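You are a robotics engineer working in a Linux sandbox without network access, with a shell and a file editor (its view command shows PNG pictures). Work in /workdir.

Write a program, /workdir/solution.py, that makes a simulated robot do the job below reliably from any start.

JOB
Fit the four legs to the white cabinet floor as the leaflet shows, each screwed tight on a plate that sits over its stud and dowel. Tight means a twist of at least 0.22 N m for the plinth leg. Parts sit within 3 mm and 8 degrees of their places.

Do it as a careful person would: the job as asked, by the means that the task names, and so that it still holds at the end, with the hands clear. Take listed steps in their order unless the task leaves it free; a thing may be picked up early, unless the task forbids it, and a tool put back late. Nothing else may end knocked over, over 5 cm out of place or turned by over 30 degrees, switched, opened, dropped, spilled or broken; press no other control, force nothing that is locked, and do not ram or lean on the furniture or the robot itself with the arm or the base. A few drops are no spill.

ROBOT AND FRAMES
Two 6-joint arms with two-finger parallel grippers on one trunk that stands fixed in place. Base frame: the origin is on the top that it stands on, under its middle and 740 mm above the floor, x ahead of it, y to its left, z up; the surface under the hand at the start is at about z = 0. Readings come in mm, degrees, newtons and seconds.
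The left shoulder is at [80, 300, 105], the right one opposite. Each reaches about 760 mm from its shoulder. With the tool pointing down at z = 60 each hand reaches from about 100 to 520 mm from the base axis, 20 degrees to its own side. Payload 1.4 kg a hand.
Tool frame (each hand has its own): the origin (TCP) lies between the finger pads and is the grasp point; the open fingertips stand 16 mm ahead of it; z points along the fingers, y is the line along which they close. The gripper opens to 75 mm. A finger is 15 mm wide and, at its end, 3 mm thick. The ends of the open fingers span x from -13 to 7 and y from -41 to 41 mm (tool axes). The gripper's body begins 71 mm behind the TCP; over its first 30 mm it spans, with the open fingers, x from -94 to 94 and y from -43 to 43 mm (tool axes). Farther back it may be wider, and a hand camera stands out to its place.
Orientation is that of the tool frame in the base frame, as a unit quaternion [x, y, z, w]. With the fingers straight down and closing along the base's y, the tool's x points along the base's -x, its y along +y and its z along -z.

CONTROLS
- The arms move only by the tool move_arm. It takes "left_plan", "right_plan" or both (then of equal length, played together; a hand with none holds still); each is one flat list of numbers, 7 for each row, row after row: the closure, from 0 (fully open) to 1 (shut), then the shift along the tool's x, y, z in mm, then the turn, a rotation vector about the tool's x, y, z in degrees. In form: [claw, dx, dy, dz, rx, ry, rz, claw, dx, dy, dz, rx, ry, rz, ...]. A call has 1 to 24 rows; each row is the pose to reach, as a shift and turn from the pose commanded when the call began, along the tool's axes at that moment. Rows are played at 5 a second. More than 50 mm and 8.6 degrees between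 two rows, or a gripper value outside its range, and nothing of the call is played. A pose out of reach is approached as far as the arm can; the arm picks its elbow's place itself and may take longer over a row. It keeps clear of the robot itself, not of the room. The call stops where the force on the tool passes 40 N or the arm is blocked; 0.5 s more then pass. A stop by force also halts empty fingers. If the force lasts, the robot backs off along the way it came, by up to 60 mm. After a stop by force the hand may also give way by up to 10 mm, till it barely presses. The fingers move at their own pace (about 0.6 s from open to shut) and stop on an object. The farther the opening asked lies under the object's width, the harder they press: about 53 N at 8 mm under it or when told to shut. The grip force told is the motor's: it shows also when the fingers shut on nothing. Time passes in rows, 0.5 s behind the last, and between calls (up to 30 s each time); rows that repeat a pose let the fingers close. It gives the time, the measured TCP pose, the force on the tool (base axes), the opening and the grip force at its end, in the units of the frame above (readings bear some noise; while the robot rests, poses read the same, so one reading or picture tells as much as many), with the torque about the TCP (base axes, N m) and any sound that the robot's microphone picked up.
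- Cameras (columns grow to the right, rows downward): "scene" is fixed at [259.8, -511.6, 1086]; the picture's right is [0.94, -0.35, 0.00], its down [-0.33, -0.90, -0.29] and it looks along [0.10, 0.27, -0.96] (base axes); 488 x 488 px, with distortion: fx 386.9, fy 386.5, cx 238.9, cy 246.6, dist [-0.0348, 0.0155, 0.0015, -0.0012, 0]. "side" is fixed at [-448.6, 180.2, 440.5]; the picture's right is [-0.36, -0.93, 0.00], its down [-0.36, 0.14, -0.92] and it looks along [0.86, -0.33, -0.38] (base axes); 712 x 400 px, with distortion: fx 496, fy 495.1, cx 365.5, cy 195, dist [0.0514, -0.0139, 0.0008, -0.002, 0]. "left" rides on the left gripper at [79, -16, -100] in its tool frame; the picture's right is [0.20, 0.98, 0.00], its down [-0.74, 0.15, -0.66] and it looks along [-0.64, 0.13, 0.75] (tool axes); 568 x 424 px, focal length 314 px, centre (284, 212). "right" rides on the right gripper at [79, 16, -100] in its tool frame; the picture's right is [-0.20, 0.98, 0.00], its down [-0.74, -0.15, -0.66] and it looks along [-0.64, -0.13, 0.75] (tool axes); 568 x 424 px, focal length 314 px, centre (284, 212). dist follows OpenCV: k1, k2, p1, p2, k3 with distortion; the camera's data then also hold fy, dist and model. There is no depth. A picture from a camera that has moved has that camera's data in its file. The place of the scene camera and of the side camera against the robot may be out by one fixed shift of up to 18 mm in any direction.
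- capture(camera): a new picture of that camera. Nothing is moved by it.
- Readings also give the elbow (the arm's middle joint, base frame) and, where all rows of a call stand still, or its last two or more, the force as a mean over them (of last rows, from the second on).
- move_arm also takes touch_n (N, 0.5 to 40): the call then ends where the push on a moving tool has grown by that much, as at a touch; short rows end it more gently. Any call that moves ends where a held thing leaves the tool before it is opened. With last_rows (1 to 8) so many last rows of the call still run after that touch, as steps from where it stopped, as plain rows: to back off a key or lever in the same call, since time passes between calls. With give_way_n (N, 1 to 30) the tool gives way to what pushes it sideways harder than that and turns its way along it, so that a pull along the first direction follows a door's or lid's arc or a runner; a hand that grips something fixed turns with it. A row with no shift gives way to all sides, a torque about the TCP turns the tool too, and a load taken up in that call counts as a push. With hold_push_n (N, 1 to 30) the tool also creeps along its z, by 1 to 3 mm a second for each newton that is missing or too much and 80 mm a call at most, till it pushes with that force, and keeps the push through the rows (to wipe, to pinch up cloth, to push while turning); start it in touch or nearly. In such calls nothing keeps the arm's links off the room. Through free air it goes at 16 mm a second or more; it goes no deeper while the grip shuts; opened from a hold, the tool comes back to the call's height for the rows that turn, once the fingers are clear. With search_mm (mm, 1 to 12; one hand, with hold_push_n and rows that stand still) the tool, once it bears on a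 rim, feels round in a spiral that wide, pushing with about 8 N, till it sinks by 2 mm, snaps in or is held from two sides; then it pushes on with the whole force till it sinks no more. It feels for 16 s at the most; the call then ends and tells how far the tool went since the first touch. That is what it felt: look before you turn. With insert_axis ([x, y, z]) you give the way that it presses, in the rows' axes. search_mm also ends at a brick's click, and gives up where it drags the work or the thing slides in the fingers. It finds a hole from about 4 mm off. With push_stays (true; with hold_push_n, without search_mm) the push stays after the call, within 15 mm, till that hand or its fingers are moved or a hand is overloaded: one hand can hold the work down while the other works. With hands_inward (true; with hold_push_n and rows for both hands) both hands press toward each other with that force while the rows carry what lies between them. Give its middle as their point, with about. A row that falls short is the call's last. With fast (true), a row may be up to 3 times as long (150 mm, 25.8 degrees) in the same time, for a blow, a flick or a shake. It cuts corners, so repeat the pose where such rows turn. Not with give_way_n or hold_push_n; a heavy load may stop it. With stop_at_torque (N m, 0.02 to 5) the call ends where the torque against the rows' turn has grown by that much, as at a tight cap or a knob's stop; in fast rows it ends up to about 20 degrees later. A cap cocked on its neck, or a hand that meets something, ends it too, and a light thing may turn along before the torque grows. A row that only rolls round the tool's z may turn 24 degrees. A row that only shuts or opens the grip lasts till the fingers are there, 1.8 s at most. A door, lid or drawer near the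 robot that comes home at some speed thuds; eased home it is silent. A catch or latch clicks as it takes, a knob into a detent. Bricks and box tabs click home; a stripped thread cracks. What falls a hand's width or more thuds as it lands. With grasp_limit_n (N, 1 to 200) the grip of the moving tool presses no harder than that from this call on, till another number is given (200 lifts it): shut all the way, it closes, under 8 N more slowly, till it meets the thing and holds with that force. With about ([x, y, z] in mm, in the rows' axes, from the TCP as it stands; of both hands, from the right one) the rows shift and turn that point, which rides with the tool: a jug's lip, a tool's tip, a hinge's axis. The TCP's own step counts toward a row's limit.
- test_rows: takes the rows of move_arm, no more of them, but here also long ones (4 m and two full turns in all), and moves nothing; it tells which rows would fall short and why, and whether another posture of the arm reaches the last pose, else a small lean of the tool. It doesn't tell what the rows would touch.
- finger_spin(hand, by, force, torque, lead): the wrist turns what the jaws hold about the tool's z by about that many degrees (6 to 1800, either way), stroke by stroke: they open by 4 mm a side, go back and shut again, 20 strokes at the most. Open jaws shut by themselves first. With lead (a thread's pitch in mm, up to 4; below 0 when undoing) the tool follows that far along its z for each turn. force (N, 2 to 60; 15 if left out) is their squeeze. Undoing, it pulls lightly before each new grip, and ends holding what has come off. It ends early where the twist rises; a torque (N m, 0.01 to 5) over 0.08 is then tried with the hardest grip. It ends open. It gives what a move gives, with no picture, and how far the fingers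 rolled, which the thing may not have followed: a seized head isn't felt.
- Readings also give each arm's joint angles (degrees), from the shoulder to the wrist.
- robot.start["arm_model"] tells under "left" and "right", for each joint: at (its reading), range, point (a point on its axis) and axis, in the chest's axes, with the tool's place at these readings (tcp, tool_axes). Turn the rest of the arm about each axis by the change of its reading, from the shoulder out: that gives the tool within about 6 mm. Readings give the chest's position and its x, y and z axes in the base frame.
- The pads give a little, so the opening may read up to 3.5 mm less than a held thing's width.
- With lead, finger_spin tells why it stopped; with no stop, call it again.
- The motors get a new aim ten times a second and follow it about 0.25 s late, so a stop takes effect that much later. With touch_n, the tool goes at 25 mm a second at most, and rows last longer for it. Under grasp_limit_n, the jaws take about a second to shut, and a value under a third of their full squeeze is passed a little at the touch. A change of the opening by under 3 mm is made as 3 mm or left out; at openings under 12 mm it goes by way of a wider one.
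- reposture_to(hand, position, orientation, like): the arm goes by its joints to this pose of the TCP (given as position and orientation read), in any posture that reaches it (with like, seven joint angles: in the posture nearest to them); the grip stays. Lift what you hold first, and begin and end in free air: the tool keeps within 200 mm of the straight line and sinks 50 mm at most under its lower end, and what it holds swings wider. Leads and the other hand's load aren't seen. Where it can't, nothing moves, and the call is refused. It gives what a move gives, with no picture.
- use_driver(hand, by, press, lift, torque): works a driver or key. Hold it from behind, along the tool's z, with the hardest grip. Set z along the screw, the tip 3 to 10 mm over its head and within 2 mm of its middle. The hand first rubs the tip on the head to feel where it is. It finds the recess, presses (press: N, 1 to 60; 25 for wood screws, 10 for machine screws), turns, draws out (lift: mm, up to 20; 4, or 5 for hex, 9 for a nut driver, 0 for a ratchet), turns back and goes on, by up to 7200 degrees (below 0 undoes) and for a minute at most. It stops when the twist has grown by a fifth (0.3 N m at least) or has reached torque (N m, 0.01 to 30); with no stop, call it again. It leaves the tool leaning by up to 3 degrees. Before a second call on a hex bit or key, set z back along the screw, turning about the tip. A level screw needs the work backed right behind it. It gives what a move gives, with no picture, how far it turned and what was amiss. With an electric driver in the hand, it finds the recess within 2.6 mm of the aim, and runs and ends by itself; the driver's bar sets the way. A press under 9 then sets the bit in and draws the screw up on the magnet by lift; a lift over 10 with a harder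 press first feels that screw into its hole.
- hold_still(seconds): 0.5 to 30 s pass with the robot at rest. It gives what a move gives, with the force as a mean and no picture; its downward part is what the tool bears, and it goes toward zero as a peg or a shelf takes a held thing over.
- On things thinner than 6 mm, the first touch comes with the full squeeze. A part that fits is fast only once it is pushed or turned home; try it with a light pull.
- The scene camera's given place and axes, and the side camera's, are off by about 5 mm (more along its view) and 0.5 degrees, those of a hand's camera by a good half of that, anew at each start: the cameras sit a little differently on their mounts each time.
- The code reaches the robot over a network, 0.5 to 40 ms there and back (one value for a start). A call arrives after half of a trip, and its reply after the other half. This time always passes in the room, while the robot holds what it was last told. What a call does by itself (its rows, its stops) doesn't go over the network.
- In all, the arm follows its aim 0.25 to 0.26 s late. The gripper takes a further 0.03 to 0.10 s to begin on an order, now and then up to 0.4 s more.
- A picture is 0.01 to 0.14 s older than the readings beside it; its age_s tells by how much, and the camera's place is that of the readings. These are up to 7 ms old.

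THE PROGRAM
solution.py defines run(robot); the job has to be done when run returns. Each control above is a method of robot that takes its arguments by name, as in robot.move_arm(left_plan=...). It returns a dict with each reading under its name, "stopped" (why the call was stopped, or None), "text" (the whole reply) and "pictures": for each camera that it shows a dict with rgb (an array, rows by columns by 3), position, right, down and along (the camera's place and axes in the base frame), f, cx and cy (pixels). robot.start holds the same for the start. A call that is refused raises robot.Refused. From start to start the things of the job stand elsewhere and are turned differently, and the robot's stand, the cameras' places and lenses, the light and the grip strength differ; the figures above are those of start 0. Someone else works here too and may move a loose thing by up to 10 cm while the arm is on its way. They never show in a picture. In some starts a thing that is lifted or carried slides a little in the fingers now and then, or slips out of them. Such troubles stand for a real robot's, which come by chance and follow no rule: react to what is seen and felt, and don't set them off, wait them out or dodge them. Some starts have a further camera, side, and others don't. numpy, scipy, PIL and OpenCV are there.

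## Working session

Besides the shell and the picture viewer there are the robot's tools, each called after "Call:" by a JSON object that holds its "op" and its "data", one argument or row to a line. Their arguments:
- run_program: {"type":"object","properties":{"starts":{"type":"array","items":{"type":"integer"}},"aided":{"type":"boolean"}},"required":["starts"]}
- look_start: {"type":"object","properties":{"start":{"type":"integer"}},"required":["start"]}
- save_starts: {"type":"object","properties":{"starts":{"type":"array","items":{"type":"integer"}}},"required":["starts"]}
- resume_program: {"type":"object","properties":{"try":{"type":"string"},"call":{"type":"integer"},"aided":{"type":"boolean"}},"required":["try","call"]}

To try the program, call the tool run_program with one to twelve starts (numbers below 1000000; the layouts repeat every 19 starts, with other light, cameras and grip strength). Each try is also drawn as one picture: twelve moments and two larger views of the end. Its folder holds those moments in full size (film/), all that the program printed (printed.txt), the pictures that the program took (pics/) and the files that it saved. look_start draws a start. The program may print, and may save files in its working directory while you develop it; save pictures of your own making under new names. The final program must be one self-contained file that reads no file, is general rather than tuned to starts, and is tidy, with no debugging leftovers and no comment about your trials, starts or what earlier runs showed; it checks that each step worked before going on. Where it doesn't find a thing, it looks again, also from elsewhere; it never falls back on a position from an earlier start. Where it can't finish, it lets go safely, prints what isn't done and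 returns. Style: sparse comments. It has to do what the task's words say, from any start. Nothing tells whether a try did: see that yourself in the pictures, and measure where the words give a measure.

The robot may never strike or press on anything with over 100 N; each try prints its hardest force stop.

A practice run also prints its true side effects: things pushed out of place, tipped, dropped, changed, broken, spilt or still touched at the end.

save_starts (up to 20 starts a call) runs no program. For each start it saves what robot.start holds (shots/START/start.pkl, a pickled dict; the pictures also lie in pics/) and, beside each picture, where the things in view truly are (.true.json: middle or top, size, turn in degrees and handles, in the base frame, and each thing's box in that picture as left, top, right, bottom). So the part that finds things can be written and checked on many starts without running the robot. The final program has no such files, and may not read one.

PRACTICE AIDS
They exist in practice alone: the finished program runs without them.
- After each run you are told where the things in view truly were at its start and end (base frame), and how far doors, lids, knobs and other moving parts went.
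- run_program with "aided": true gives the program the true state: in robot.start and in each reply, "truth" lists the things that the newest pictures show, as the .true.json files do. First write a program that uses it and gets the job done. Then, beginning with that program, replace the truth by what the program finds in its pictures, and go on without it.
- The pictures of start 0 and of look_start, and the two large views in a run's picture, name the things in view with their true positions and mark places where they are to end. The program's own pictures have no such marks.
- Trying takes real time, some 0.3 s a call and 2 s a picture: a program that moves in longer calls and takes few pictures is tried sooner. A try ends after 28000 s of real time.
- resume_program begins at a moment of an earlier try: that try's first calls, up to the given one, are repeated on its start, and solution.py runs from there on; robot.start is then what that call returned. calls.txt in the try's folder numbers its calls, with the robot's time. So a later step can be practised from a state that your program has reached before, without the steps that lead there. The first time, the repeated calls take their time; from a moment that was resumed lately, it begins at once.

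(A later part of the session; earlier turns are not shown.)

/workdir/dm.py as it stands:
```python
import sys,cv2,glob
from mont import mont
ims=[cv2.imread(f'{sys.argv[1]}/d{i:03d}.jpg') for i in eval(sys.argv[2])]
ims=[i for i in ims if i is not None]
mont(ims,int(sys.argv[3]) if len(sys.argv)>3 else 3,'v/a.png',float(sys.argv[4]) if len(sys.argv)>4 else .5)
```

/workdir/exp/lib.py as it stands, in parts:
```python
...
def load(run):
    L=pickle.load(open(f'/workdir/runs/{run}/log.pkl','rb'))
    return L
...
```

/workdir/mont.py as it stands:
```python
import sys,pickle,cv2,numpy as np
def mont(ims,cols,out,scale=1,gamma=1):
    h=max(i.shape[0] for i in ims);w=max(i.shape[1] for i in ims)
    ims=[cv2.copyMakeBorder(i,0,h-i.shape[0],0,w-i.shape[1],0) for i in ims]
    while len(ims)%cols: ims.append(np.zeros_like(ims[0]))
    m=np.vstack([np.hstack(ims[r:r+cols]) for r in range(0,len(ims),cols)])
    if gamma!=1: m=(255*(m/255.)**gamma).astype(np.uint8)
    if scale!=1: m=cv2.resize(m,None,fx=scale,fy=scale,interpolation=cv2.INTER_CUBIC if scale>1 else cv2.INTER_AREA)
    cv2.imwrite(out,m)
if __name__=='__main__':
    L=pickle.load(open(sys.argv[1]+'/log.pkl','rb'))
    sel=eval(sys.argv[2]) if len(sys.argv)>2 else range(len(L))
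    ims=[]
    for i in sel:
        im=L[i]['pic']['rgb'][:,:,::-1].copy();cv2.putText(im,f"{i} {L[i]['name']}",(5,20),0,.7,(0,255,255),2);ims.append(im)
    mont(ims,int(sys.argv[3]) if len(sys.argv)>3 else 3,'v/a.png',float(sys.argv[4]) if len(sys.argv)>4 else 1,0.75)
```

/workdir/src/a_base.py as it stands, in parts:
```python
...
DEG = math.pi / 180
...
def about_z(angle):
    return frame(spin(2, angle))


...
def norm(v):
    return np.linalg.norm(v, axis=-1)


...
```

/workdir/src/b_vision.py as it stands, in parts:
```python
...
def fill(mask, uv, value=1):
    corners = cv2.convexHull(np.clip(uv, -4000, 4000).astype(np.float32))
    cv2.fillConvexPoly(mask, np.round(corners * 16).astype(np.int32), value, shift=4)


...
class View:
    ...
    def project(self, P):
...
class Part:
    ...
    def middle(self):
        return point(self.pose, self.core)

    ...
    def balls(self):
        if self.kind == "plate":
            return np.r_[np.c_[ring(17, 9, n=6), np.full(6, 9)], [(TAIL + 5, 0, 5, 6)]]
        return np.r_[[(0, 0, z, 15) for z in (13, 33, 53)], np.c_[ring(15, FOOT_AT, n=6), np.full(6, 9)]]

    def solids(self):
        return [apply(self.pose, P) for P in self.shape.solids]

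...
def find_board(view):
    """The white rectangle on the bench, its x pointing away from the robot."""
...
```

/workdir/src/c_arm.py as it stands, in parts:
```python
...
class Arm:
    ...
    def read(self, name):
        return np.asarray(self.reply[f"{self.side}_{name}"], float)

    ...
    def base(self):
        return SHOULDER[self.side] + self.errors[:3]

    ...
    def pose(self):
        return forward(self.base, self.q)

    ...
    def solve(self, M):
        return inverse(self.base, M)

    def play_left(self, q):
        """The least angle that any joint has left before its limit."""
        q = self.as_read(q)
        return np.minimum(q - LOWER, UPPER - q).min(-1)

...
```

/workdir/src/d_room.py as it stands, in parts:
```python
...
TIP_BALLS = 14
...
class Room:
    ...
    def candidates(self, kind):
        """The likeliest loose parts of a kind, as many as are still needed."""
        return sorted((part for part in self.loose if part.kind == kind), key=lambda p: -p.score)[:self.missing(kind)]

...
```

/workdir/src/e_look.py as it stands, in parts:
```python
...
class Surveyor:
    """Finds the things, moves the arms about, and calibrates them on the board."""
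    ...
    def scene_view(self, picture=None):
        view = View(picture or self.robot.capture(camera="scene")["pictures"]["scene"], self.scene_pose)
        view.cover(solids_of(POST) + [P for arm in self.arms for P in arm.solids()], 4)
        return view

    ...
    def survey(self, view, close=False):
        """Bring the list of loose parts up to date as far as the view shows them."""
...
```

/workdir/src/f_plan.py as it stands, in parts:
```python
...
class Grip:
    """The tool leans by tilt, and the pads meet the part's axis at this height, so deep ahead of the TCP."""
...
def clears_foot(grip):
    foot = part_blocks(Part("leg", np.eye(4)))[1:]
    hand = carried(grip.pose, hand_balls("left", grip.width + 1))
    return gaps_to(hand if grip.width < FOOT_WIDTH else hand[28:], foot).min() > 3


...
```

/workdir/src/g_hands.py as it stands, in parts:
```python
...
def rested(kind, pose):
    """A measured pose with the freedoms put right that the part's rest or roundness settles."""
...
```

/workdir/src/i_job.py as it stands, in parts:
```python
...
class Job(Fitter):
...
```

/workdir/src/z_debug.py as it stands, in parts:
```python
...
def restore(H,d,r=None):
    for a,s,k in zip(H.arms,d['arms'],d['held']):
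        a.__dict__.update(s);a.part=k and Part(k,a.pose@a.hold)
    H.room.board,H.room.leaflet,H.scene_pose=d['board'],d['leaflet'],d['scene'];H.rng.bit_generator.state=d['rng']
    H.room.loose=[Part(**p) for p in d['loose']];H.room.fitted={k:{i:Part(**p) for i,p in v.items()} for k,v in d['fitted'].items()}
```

```bash
cd /workdir && cat exp/lib.py; cat > exp/t_far2.py <<'EOF'
exec(open('/workdir/exp/lib.py').read())
debug=lambda *a:None
class R: pass
def resume(run,name,i):
    r=R();r.start=pickle.load(open(f'/workdir/shots/{i}/start.pkl','rb'));J=Job(r);restore(J,pickle.load(open(f'/workdir/runs/{run}/{name}.pkl','rb')));return J
if __name__=='__main__':
    J=resume('019_start15','s0939',15);L=pickle.load(open('/workdir/runs/019_start15/log.pkl','rb'))
    leg=J.room.candidates('leg')[0];leg.pose=rested('leg',L[94]['drawn'][0]);arm=J.arms[1]
    print(leg.pose,norm(leg.middle[:2]-arm.base[:2]),norm(leg.pose[:2,3]-arm.base[:2]))
    for dz in (0,3.9):
      leg.pose[2,3]+=dz
      for depth in (4,6,8,10.5):
        for h in (8,14,24,38,50,77):
            G=[Grip(t,h,depth,30 if h<70 else 48,42 if h<70 else 60,0) for t in np.arange(-170,171,2)*DEG]
            G=[g for g in G if clears_foot(g)]
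            tools=leg.pose@about_z(np.arange(120)*3*DEG)@np.array([g.pose for g in G])[:,None]
            q=arm.solve(tools);ok=arm.play_left(q)>0
            b=arm.balls(q[ok],G[0].gap,False);low=b[...,2]-b[...,3]
            s=np.minimum(low[:,:TIP_BALLS].min(1)+3,low[:,TIP_BALLS:].min(1))
            if ok.any():
                i=s.argmax();gi=np.argwhere(ok)[i]
                print(dz,depth,h,'n',(s>3).sum(),'best %.1f'%s[i],'tilt %.0f'%(G[gi[0]].tilt/DEG),'yz %.2f zz %.2f'%tuple(tools[ok][i][2,1:3]),(q[ok][i]/DEG).round())
EOF
python3 exp/t_far2.py; python3 dm.py runs/019_start15 "[94]" 1 0.7
```

```text
import sys,pickle,json,time,os,glob;sys.path.insert(0,'/workdir')
exec(''.join(open(f).read() for f in sorted(glob.glob('/workdir/src/[a-j]_*.py')))+open('/workdir/src/z_debug.py').read())
from mont import mont
def load(run):
    L=pickle.load(open(f'/workdir/runs/{run}/log.pkl','rb'))
    return L
def view_at(e):
    p=dict(e['pic']);p['rgb']=cv2.imdecode(p['rgb'],1);v=View(p,e['pose'].copy());v.covered=cv2.imdecode(e['covered'],0);return v
def draw(view,drawn,text=''):
    im = view.picture["rgb"][:, :, ::-1].copy()
    im = cv2.resize((255 * (im / 255.0) ** 0.75).astype(np.uint8), None, fx=2, fy=2, interpolation=cv2.INTER_CUBIC)
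    for shape, M in drawn:
        P = view.outline(shape, M)[0]
        if len(P):
            for u, s in zip(view.project(P), view.visible(P)):
                if np.abs(u).max() < 5000: cv2.circle(im, tuple(((u * 2 + 0.5) * 16).astype(int)), 20, (0, 0, 255) if s else (255, 160, 0), -1, cv2.LINE_AA, 4)
    cv2.putText(im, text, (8, 34), 0, 1.2, (0, 255, 255), 3);return im
[[   0.08    0.82    0.57  743.47]
 [  -0.11    0.58   -0.81 -436.87]
 [  -0.99    0.      0.14   10.6 ]
 [   0.      0.      0.      1.  ]] 723.8926681877732 691.7190670163756
0 4 8 n 0 best -4.1 tilt 134 yz 0.36 zz -0.57 [-11.  72.  31.  24.  21.  41.]
0 4 14 n 0 best -4.1 tilt 134 yz 0.40 zz -0.56 [-12.  71.  34.  20.  18.  42.]
0 4 24 n 0 best -3.4 tilt 136 yz 0.45 zz -0.52 [-13.  70.  38.  14.  17.  42.]
0 4 38 n 0 best -2.3 tilt 136 yz 0.50 zz -0.50 [-14.  73.  33.  15.  15.  43.]
0 4 50 n 0 best -1.4 tilt 136 yz 0.54 zz -0.48 [-16.  77.  27.  16.  12.  45.]
0 4 77 n 0 best -5.2 tilt 140 yz 0.66 zz -0.37 [-18.  80.  27.   6.   9.  49.]
0 6 8 n 0 best -2.9 tilt 134 yz 0.36 zz -0.57 [-11.  71.  33.  23.  21.  41.]
0 6 14 n 0 best -2.1 tilt 134 yz 0.36 zz -0.57 [-12.  75.  26.  27.  20.  41.]
0 6 24 n 0 best -1.6 tilt 134 yz 0.40 zz -0.56 [-13.  76.  24.  25.  18.  41.]
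0 6 38 n 0 best -0.5 tilt 136 yz 0.45 zz -0.52 [-14.  76.  25.  21.  17.  42.]
0 6 50 n 0 best -0.4 tilt 136 yz 0.54 zz -0.48 [-16.  75.  29.  14.  12.  45.]
0 6 77 n 0 best -4.5 tilt 140 yz 0.66 zz -0.37 [-18.  78.  30.   4.   9.  49.]
0 8 8 n 0 best -1.8 tilt 134 yz 0.36 zz -0.57 [-11.  70.  34.  23.  21.  41.]
0 8 14 n 0 best -1.0 tilt 134 yz 0.36 zz -0.57 [-12.  73.  28.  26.  20.  41.]
0 8 24 n 0 best -0.5 tilt 134 yz 0.40 zz -0.56 [-13.  74.  27.  24.  18.  41.]
0 8 38 n 0 best 0.5 tilt 136 yz 0.45 zz -0.52 [-14.  75.  28.  20.  17.  42.]
0 8 50 n 0 best 0.5 tilt 136 yz 0.54 zz -0.48 [-16.  74.  32.  13.  12.  45.]
0 8 77 n 0 best -2.8 tilt 140 yz 0.62 zz -0.39 [-17.  80.  25.   9.  11.  47.]
0 10.5 8 n 0 best 0.6 tilt 134 yz 0.31 zz -0.58 [-10.  74.  26.  29.  23.  40.]
0 10.5 14 n 0 best 0.5 tilt 134 yz 0.36 zz -0.57 [-11.  72.  31.  25.  20.  41.]
0 10.5 24 n 0 best 0.9 tilt 134 yz 0.40 zz -0.56 [-13.  73.  30.  23.  18.  41.]
0 10.5 38 n 0 best 1.8 tilt 136 yz 0.45 zz -0.52 [-14.  73.  31.  18.  17.  42.]
0 10.5 50 n 0 best 2.6 tilt 136 yz 0.50 zz -0.50 [-15.  76.  26.  19.  14.  43.]
0 10.5 77 n 0 best -1.8 tilt 140 yz 0.62 zz -0.39 [-17.  77.  29.   7.  11.  47.]
3.9 4 8 n 0 best -0.2 tilt 134 yz 0.36 zz -0.57 [-11.  72.  30.  25.  21.  41.]
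3.9 4 14 n 0 best -0.2 tilt 134 yz 0.40 zz -0.56 [-12.  71.  33.  21.  18.  42.]
3.9 4 24 n 0 best 0.5 tilt 136 yz 0.45 zz -0.52 [-13.  70.  37.  15.  17.  42.]
3.9 4 38 n 0 best 1.6 tilt 136 yz 0.50 zz -0.50 [-14.  73.  32.  16.  15.  43.]
3.9 4 50 n 0 best 2.5 tilt 136 yz 0.54 zz -0.48 [-16.  77.  26.  17.  12.  45.]
3.9 4 77 n 0 best -1.3 tilt 140 yz 0.66 zz -0.37 [-18.  80.  26.   6.   9.  49.]
3.9 6 8 n 0 best 1.0 tilt 134 yz 0.36 zz -0.57 [-11.  71.  32.  24.  21.  41.]
3.9 6 14 n 0 best 1.8 tilt 134 yz 0.36 zz -0.57 [-12.  75.  24.  28.  20.  41.]
3.9 6 24 n 0 best 1.5 tilt 136 yz 0.45 zz -0.52 [-13.  69.  39.  14.  17.  42.]
3.9 6 38 n 1 best 3.4 tilt 136 yz 0.45 zz -0.52 [-14.  77.  24.  22.  17.  42.]
3.9 6 50 n 1 best 3.5 tilt 136 yz 0.54 zz -0.48 [-16.  75.  29.  15.  12.  45.]
3.9 6 77 n 0 best -0.6 tilt 140 yz 0.66 zz -0.37 [-18.  78.  29.   5.   9.  49.]
3.9 8 8 n 0 best 2.1 tilt 134 yz 0.36 zz -0.57 [-11.  70.  34.  24.  21.  41.]
3.9 8 14 n 0 best 2.9 tilt 134 yz 0.36 zz -0.57 [-12.  74.  27.  27.  20.  41.]
3.9 8 24 n 1 best 3.4 tilt 134 yz 0.40 zz -0.56 [-13.  75.  26.  25.  18.  41.]
3.9 8 38 n 3 best 4.4 tilt 136 yz 0.45 zz -0.52 [-14.  75.  27.  21.  17.  42.]
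3.9 8 50 n 6 best 4.4 tilt 136 yz 0.54 zz -0.48 [-16.  74.  31.  14.  12.  45.]
3.9 8 77 n 0 best 1.1 tilt 140 yz 0.62 zz -0.39 [-17.  80.  24.   9.  11.  47.]
3.9 10.5 8 n 3 best 4.5 tilt 134 yz 0.31 zz -0.58 [-10.  74.  24.  31.  23.  40.]
3.9 10.5 14 n 4 best 4.4 tilt 134 yz 0.36 zz -0.57 [-11.  72.  30.  26.  20.  41.]
3.9 10.5 24 n 8 best 4.8 tilt 134 yz 0.40 zz -0.56 [-13.  73.  29.  24.  18.  41.]
3.9 10.5 38 n 13 best 5.7 tilt 136 yz 0.45 zz -0.52 [-14.  73.  30.  19.  17.  42.]
3.9 10.5 50 n 20 best 6.5 tilt 136 yz 0.50 zz -0.50 [-15.  77.  24.  20.  14.  43.]
3.9 10.5 77 n 0 best 2.1 tilt 140 yz 0.62 zz -0.39 [-17.  77.  29.   7.  11.  47.]
```

View /workdir/v/a.png

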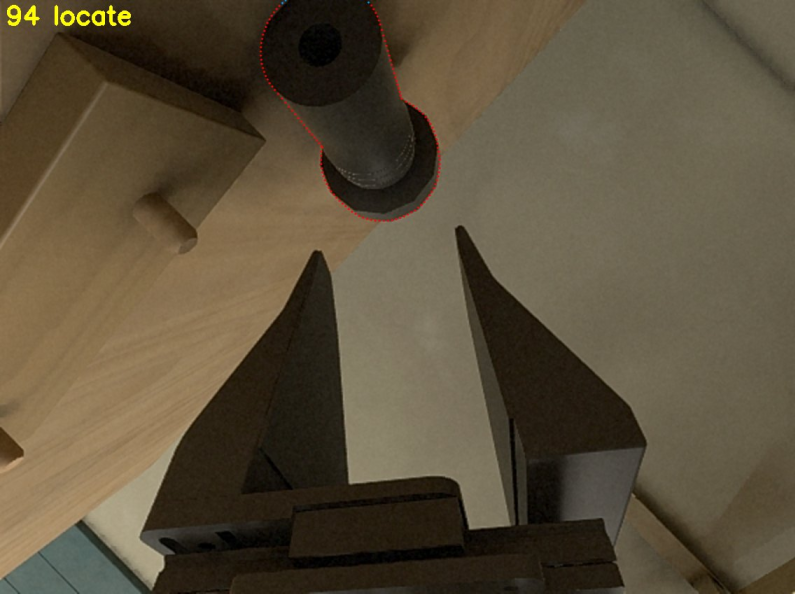

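Call:
{"op": "save_starts", "data": {
  "starts": [53,72,91,110,129,148,56,75,94,113]
}}

```text
shots/53: start.pkl, pics/000_scene.true.json, pics/000_right.true.json, pics/000_left.true.json, pics/000_side.true.json
shots/72: start.pkl, pics/000_scene.true.json, pics/000_right.true.json, pics/000_left.true.json, pics/000_side.true.json
shots/91: start.pkl, pics/000_scene.true.json, pics/000_right.true.json, pics/000_left.true.json, pics/000_side.true.json
shots/110: start.pkl, pics/000_scene.true.json, pics/000_right.true.json, pics/000_left.true.json, pics/000_side.true.json
shots/129: start.pkl, pics/000_scene.true.json, pics/000_right.true.json, pics/000_left.true.json, pics/000_side.true.json
shots/148: start.pkl, pics/000_scene.true.json, pics/000_right.true.json, pics/000_left.true.json, pics/000_side.true.json
shots/56: start.pkl, pics/000_scene.true.json, pics/000_right.true.json, pics/000_left.true.json, pics/000_side.true.json
shots/75: start.pkl, pics/000_scene.true.json, pics/000_right.true.json, pics/000_left.true.json, pics/000_side.true.json
shots/94: start.pkl, pics/000_scene.true.json, pics/000_right.true.json, pics/000_left.true.json, pics/000_side.true.json
shots/113: start.pkl, pics/000_scene.true.json, pics/000_right.true.json, pics/000_left.true.json, pics/000_side.true.json
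```

```bash
cd /workdir && python3 - <<'EOF'
import json,numpy as np
for i in (15,34,53,72,91,110,129,148,18,37,56,75,94,113):
    T=json.load(open(f'shots/{i}/pics/000_scene.true.json'))['things']
    o=[]
    for t in T:
        if t['name'] in('plinth leg','leg plate'):
            c=np.array(t['centre'][:2]);d=min(np.linalg.norm(c-[60,s]) for s in(300,-300))
            if d>620:o.append((t['name'][-5:],c.round().tolist(),round(d),t.get('turn',t.get('yaw'))))
    print(i,o)
print(T[0])
EOF
```

```text
15 [('plate', [715.0, -301.0], 655, -141.0), ('h leg', [627.0, -641.0], 662, -111.0), ('h leg', [764.0, -494.0], 730, 53.0)]
34 [('plate', [715.0, -301.0], 655, -141.0), ('h leg', [627.0, -641.0], 662, -111.0), ('h leg', [764.0, -494.0], 730, 53.0)]
53 [('plate', [715.0, -301.0], 655, -141.0), ('h leg', [627.0, -641.0], 662, -111.0), ('h leg', [764.0, -494.0], 730, 53.0)]
72 [('plate', [715.0, -301.0], 655, -141.0), ('h leg', [627.0, -641.0], 662, -111.0), ('h leg', [764.0, -494.0], 730, 53.0)]
91 [('plate', [715.0, -301.0], 655, -141.0), ('h leg', [627.0, -641.0], 662, -111.0), ('h leg', [764.0, -494.0], 730, 53.0)]
110 [('plate', [715.0, -301.0], 655, -141.0), ('h leg', [627.0, -641.0], 662, -111.0), ('h leg', [764.0, -494.0], 730, 53.0)]
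129 [('plate', [715.0, -301.0], 655, -141.0), ('h leg', [627.0, -641.0], 662, -111.0), ('h leg', [764.0, -494.0], 730, 53.0)]
148 [('plate', [715.0, -301.0], 655, -141.0), ('h leg', [627.0, -641.0], 662, -111.0), ('h leg', [764.0, -494.0], 730, 53.0)]
18 [('h leg', [743.0, -546.0], 726, -66.0)]
37 [('h leg', [743.0, -546.0], 726, -66.0)]
56 [('h leg', [743.0, -546.0], 726, -66.0)]
75 [('h leg', [743.0, -546.0], 726, -66.0)]
94 [('h leg', [743.0, -546.0], 726, -66.0)]
113 [('h leg', [743.0, -546.0], 726, -66.0)]
{'name': 'leg plate', 'centre': [281.0, 163.0, 9.0], 'size': [71.0, 52.0, 18.0], 'yaw': 31.0, 'tilt': 0, 'foot_top_z': [0.0, 18.0], 'box': [102, 163, 121, 187]}
```

```bash
cd /workdir && cat > exp/t_scene.py <<'EOF'
exec(open('/workdir/exp/lib.py').read())
debug=lambda *a:None
class R: pass
def stats(v,p):
    m=np.zeros_like(v.covered)
    for P in p.solids(): fill(m,v.project(P))
    px=v.rgb[(cv2.erode(m,np.ones((3,3)))>0)&(v.covered==0)]
    if not len(px): return 0,0
    return ((px.max(1)-px.min(1))/(px.max(1)+10)>0.4).mean(),np.median(px.mean(1))/v.level
real=[];ghost=[]
for i in eval(sys.argv[1]):
    s=pickle.load(open(f'/workdir/shots/{i}/start.pkl','rb'));r=R();r.start=s
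    S=Surveyor(r);v=S.scene_view(s['pictures']['scene'])
    if not S.find_board(v): print(i,'NO BOARD');continue
    S.survey(v)
    A=json.load(open(f'/workdir/shots/{i}/pics/000_scene.true.json'))['things']
    T=[t for t in A if t['name'] in('leg plate','plinth leg')];out=''
    for p in S.room.loose:
        t=min(A,key=lambda t:norm(np.array(t['centre'][:2])-p.middle[:2]));d=norm(np.array(t['centre'][:2])-p.middle[:2])
        if t in T and t['name'].split()[1]==p.kind and d<45: real.append((*stats(v,p),p.score));T.remove(t)
        else: out+=f" GHOST {p.kind} {p.score:.2f} at {t['name']} {d:.0f} {np.array(stats(v,p))}"
    for t in T:
        b=np.clip(t['box'],0,487);c=v.covered[b[1]:b[3]+1,b[0]:b[2]+1].mean()
        if c<0.2: out+=f" MISS {t['name']} {t['centre']} cov {c:.2f}"
    if out: print(i,out)
print(len(real),np.percentile(real,[0,1,10,50,90,99,100],axis=0).T)
EOF
python3 exp/t_scene.py "list(range(39))+[53,72,91,110,129,148,56,75,94,113]"
```

```text
3  GHOST leg 0.43 at leg plate 59 [0.01 0.4 ]
4  GHOST leg 0.46 at leg plate 30 [0.03 0.26]
5  GHOST leg 0.47 at leg plate 29 [0.   0.23]Traceback (most recent call last):
  File "/workdir/exp/t_scene.py", line 23, in <module>
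    b=np.clip(t['box'],0,487);c=v.covered[b[1]:b[3]+1,b[0]:b[2]+1].mean()
              ~^^^^^^^
KeyError: 'box'
```

```bash
cd /workdir && cat mk.sh && wc -l src/*.py && cat src/a_base.py
```

```text
#!/bin/bash
# mk.sh experiment [state.pkl]
cd /workdir; cat src/[a-j]_*.py src/z_debug.py > solution.py
if [ -n "$2" ]; then echo "import base64;STATE=pickle.loads(base64.b64decode('$(base64 -w0 $2)'))" >> solution.py; fi
cat $1 >> solution.py; python3 -c "import solution"
  279 src/a_base.py
  340 src/b_vision.py
  207 src/c_arm.py
  141 src/d_room.py
  192 src/e_look.py
  210 src/f_plan.py
  157 src/g_hands.py
  143 src/h_fit.py
   77 src/i_job.py
   75 src/kin0.py
   38 src/z_debug.py
 1859 total
"""Fit four plates and four plinth legs to the cabinet floor. Lengths in mm, angles in radians."""
import math
from dataclasses import dataclass

import cv2
import numpy as np
from scipy.optimize import least_squares
from scipy.spatial.transform import Rotation

DEG = math.pi / 180
UP = np.array([0.0, 0.0, 1.0])


class Failed(Exception):
    """A step did not work."""


class Dropped(Failed):
    """The part has left the hand."""


# ---------------------------------------------------------------- geometry

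def spin(axis, angle):
    """Rotation matrices about a coordinate axis."""
    angle = np.asarray(angle, float)
    i, j = (axis + 1) % 3, (axis + 2) % 3
    R = np.zeros(angle.shape + (3, 3))
    R[..., axis, axis] = 1
    R[..., i, i] = R[..., j, j] = np.cos(angle)
    R[..., j, i] = np.sin(angle)
    R[..., i, j] = -np.sin(angle)
    return R


def frame(R=np.eye(3), p=(0, 0, 0)):
    R, p = np.asarray(R, float), np.asarray(p, float)
    M = np.zeros(np.broadcast_shapes(R.shape[:-2], p.shape[:-1]) + (4, 4))
    M[..., :3, :3], M[..., :3, 3], M[..., 3, 3] = R, p, 1
    return M


def shift(*p):
    return frame(p=p)


def inv(M):
    return np.linalg.inv(M)


def apply(M, P):
    return np.asarray(P, float) @ np.swapaxes(M[..., :3, :3], -1, -2) + M[..., None, :3, 3]


def point(M, p):
    return M[..., :3, :3] @ np.asarray(p, float) + M[..., :3, 3]


def rotvec(R):
    return Rotation.from_matrix(R).as_rotvec()


def rotation(v):
    return Rotation.from_rotvec(v).as_matrix()


def about_z(angle):
    return frame(spin(2, angle))


def raised(M, height):
    return shift(0, 0, height) @ M


def moved(M, twist):
    """M shifted by twist[:3] and turned about its own origin by twist[3:], both in the outer axes."""
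    return frame(rotation(twist[..., 3:]) @ M[..., :3, :3], M[..., :3, 3] + twist[..., :3])


def between(A, B):
    """The twist that takes A to B."""
    turn = rotvec(B[..., :3, :3] @ np.swapaxes(A[..., :3, :3], -1, -2))
    return np.concatenate([B[..., :3, 3] - A[..., :3, 3], turn], -1)


def spread(mm, degrees):
    return np.r_[np.broadcast_to(mm, 3), np.broadcast_to(degrees, 3) * DEG]


def norm(v):
    return np.linalg.norm(v, axis=-1)


def heading(v):
    return np.arctan2(v[..., 1], v[..., 0])


def grid(*axes):
    return np.stack(np.meshgrid(*axes, indexing="ij"), -1).reshape(-1, len(axes)).astype(float)


def ring(radius, z, x=0, y=0, n=36):
    a = np.arange(n) * 2 * math.pi / n
    return np.c_[x + radius * np.cos(a), y + radius * np.sin(a), np.full(n, float(z))]


def turned(profile, x=0, y=0, n=36):
    return np.vstack([ring(r, z, x, y, n) for r, z in profile])


# ---------------------------------------------------------------- the parts

@dataclass
class Shape:
    """Convex solids, whose outline is darker than what lies around it, and rims (points, way to the brighter side)."""
    solids: list
    rims: object = None
    channel: int = 0
    trust: tuple = ()
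    reversed: float = 0.6      # how much an edge counts whose outer side is the darker one, as in a shadow


def plate_rims(eye):
    hole, way = ring(5.35, 18, n=24), ring(1, 0, n=24)
    facing = way[:, :2] @ (eye[:2] - [TAIL, 0]) / max(norm(eye[:2] - [TAIL, 0]), 1)
    small = ring(4.55, 0, TAIL, n=24) + np.outer(facing > 0, [0, 0, 4])
    at_boss = small + (eye - small) * ((PLATE_HEIGHT - small[:, 2]) / (eye[2] - small[:, 2]))[:, None]
    seen = (np.abs(facing) > 0.55) & (norm(at_boss[:, :2]) > 21)
    return np.r_[hole, small[seen]], np.r_[way, -way[seen]]


def rectangle_rim(half_x, half_y, step):
    points, ways = [], []
    for s in (1, -1):
        for x in np.arange(step / 2 - half_x, half_x, step):
            points.append((x, s * half_y, 0)), ways.append((0, -s, 0))
        for y in np.arange(step / 2 - half_y, half_y, step):
            points.append((s * half_x, y, 0)), ways.append((-s, 0, 0))
    return np.array(points, float), np.array(ways, float)


def board_rims(eye):
    points, ways = rectangle_rim(110, 165, 5)
    way_to_eye = (eye - points) / norm(eye - points)[:, None]
    at_cleat = points + way_to_eye * (8 / np.maximum(way_to_eye[:, 2:], 0.2))
    clear = (np.abs(points[:, 0]) > 42) & (np.abs(at_cleat[:, 0]) > 40) | (np.abs(points[:, 1]) < 160)
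    return points[clear], ways[clear]


KINDS = ("plate", "leg")
BOARD_TOP, STUD_HEIGHT, PLATE_HEIGHT, TAIL = 18.0, 30.0, 18.0, 34.0
LEG_LENGTH, FOOT_AT = 85.0, 77.0
BOSS_WIDTH, FOOT_WIDTH, TUBE_WIDTH = 38.0, 48.0, 30.0
# The board's x points to the leaflet. A seat is the pose of a fitted plate, its tail over the dowel.
SEATS = [frame(spin(2, b * math.pi / 2), (72 * a, 112 * b, 0)) for a in (1, -1) for b in (1, -1)]
STUDS = [apply(S, turned([(4.95, 0), (4.95, 28.3), (3.3, STUD_HEIGHT)], n=16)) for S in SEATS]
DOWELS = [apply(S, turned([(3.9, 0), (3.9, 8.6), (2.9, 9.7)], TAIL, n=16)) for S in SEATS]
PLATE = Shape([np.r_[turned([(25.95, 0), (25.95, 3.8)]), turned([(11.05, 0), (11.05, 3.8)], TAIL)],
               turned([(19, 4), (19, 17.7)])], plate_rims)
LEG = Shape([turned([(15, 0), (15, 46)]), turned([(15.5, 46), (15.5, 62), (15, 66)]),
             turned([(15, 66), (23.7, 71), (23.7, 83.3), (22.2, LEG_LENGTH)])], trust=(1, 0.4, 1))
LEAFLET_SIZE, LEAFLET_LEAN = (420.0, 305.0), 30 * DEG


def board_shape(bare=(), plated=()):
    """The board with the studs of the bare seats and the plates of the others."""
    solids = [DOWELS[i] for i in bare] + [apply(SEATS[i], PLATE.solids[0]) for i in plated]
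    return Shape(solids + [STUDS[i] for i in bare], board_rims, 2, (1,) * len(solids) + (0.3,) * len(bare), 0)


def standing(xy, yaw, z=0.0):
    return frame(spin(2, yaw), (xy[0], xy[1], z))


def leg_lying(xy, yaw, z=0.0):
    """The leg's origin is at its threaded end and its z runs to the foot; xy is under its middle."""
    R = spin(2, yaw) @ spin(1, 82.5 * DEG)
    return frame(R, np.array([xy[0], xy[1], z + 20.3]) - R[:, 2] * LEG_LENGTH / 2)


# ---------------------------------------------------------------- the arm's geometry

SHOULDER = {"left": np.array([60.0, 300, 105]), "right": np.array([60.0, -300, 105])}
UPPER_ARM, FOREARM, FOREARM_BEND, WRIST_LINK = 264.03, math.hypot(60, 245), math.atan2(60, 245), 74.0
WRIST_TO_TCP = np.array([44, 0, 166.3])
LOWER = np.array([-148, -88, 22, -88, -88, -118]) * DEG
UPPER = np.array([148, 118, 175, 88, 88, 118]) * DEG


def camera_mount(side):
    s = 1 if side == "left" else -1
    R = np.array([[0.2023 * s, -0.7386, -0.6431], [0.9793, 0.1525 * s, 0.133 * s], [0, -0.6567, 0.7541]])
    return frame(rotation(rotvec(R)), (78.68, -16.33 * s, -100.15))


def link_pitches(q):
    return q[..., 1], q[..., 1] + q[..., 2] - FOREARM_BEND, q[..., 1] + q[..., 2] + q[..., 3]


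def skeleton(base, q):
    """Shoulder, elbow, the two wrist joints, and the tool's pose."""
    out = spin(2, q[..., 0])[..., 0]
    joints = [base + 20 * out]
    for length, pitch in zip((UPPER_ARM, FOREARM, WRIST_LINK), link_pitches(q)):
        joints.append(joints[-1] + length * (np.sin(pitch)[..., None] * out + np.cos(pitch)[..., None] * UP))
    R = spin(2, q[..., 0]) @ spin(1, pitch) @ spin(0, q[..., 4]) @ spin(2, q[..., 5])
    return joints, frame(R, joints[-1] + R @ WRIST_TO_TCP)


def forward(base, q):
    return skeleton(base, q)[1]


def inverse(base, M):
    """Joint angles for tool poses; the elbow is past its limit where the pose is too far away."""
    wrist = point(M, -WRIST_TO_TCP) - base
    turn = heading(wrist)
    Q = spin(2, -turn) @ M[..., :3, :3]
    pitch = np.arctan2(Q[..., 0, 2], Q[..., 2, 2]) % (2 * math.pi)
    side = -np.arcsin(np.clip(Q[..., 1, 2], -1, 1))
    X = spin(0, -side) @ spin(1, -pitch) @ Q
    r = norm(wrist[..., :2]) - 20 - WRIST_LINK * np.sin(pitch)
    z = wrist[..., 2] - WRIST_LINK * np.cos(pitch)
    k = (r * r + z * z - UPPER_ARM ** 2 - FOREARM ** 2) / (2 * UPPER_ARM * FOREARM)
    bend = np.arccos(np.clip(k, -1, 1))
    lean = np.arctan2(r, z) - np.arctan2(FOREARM * np.sin(bend), UPPER_ARM + FOREARM * np.cos(bend))
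    elbow = bend + FOREARM_BEND - np.maximum(k - 1, 0)
    return np.stack([turn, lean, elbow, pitch - lean - elbow, side, heading(X[..., 0])], -1)


def gravity_torques(q):
    a, b, c = (np.sin(p) for p in link_pitches(q))
    return np.stack([0 * a, 7.9 * a + 4.7 * b + 1.46 * c, 4.7 * b + 1.46 * c, 1.46 * c, 0 * a, 0 * a], -1)


def finger_solids(opening):
    """Three sections of each finger, tip first, in the tool's frame."""
    levels = [[(6.2, 0, 14.9), (6.2, 2.6, 14.9), (-5.4, 0, 14.9), (-5.4, 2.6, 14.9)],
              [(6.2, 0, -12.2), (6.2, 7.5, -12.2), (-27.6, 0, -12.2)],
              [(6.2, 0, -52), (6.2, 24.1, -52), (-54.9, 0, -52)],
              [(8, 0, -70), (8, 26, -70), (8, 26, -52), (-94, 0, -70), (-94, 26, -70)]]
    return [(np.array(levels[k] + levels[k + 1]) + (0, opening / 2, 0)) * (1, s, 1) for k in range(3) for s in (1, -1)]


def hand_balls(side, opening):
    """The hand as balls (x, y, z, radius) in the tool's frame, fingertips first."""
    finger = np.array([(4, 1.3, 13, 2), (-3.5, 1.3, 13, 2), (3, 2.5, 2, 3), (-13, 1.5, 2, 3), (2, 4, -12, 4.5),
                       (-11, 2, -12, 4), (-24, 1, -12, 4), (-1, 7.5, -30, 8), (-18, 4, -30, 6), (-35, 2, -30, 5),
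                       (-4, 13, -55, 13), (-28, 9, -57, 11), (-50, 5, -56, 8), (-70, 5, -65, 8), (-88, 5, -72, 8)])
    y = -18 if side == "left" else 18
    rest = [(-44, 0, -122, 36), (-44, 0, -165, 40), (87, y, -109, 19), (55, y * 0.7, -120, 12), (22, y * 0.3, -125, 14)]
    balls = np.r_[(finger[:, None] * [(1, 1, 1, 1), (1, -1, 1, 1)]).reshape(-1, 4),
                  grid((-78, -44, -8), (-28, 0, 28), [-86], [17]), rest]
    apart = np.zeros_like(balls)
    apart[:2 * len(finger), 1] = np.tile([0.5, -0.5], len(finger))
    return balls + np.multiply.outer(opening, apart)


def carried(M, balls):
    centres = apply(M, balls[..., :3])
    return np.concatenate([centres, np.broadcast_to(balls[..., 3:], centres.shape[:-1] + (1,))], -1)


def link_balls(joints, q):
    """Upper arm, forearm, wrist, and the motor that stands out from the wrist."""
    motor = joints[-1] - 60 * (spin(2, q[..., 0]) @ spin(1, link_pitches(q)[2]))[..., 0]
    centres = [a + (b - a) * k / n for a, b, n in zip(joints, joints[1:], (4, 4, 1)) for k in range(1, n + 1)]
    centres = np.stack(centres + [motor], -2)
    radii = np.array([40, 40, 44, 52, 48, 42, 40, 42, 42, 36.0])
    return np.concatenate([centres, np.broadcast_to(radii[:, None], centres.shape[:-1] + (1,))], -1)


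def solids_of(balls):
    unit = np.r_[turned([(0.7, -0.7), (1, 0), (0.7, 0.7)], n=8), [UP, -UP]]
    return [ball[:3] + ball[3] * unit for ball in balls]


POST = np.array([(0, 0, 20, 55), (0, 0, 80, 50)] + [(-0.24 * (z - 60), 0, z, 30) for z in range(130, 600, 45)]
                + [(x, y, 615, 48) for x in (-100, -150) for y in (-32, 32)], float)
```

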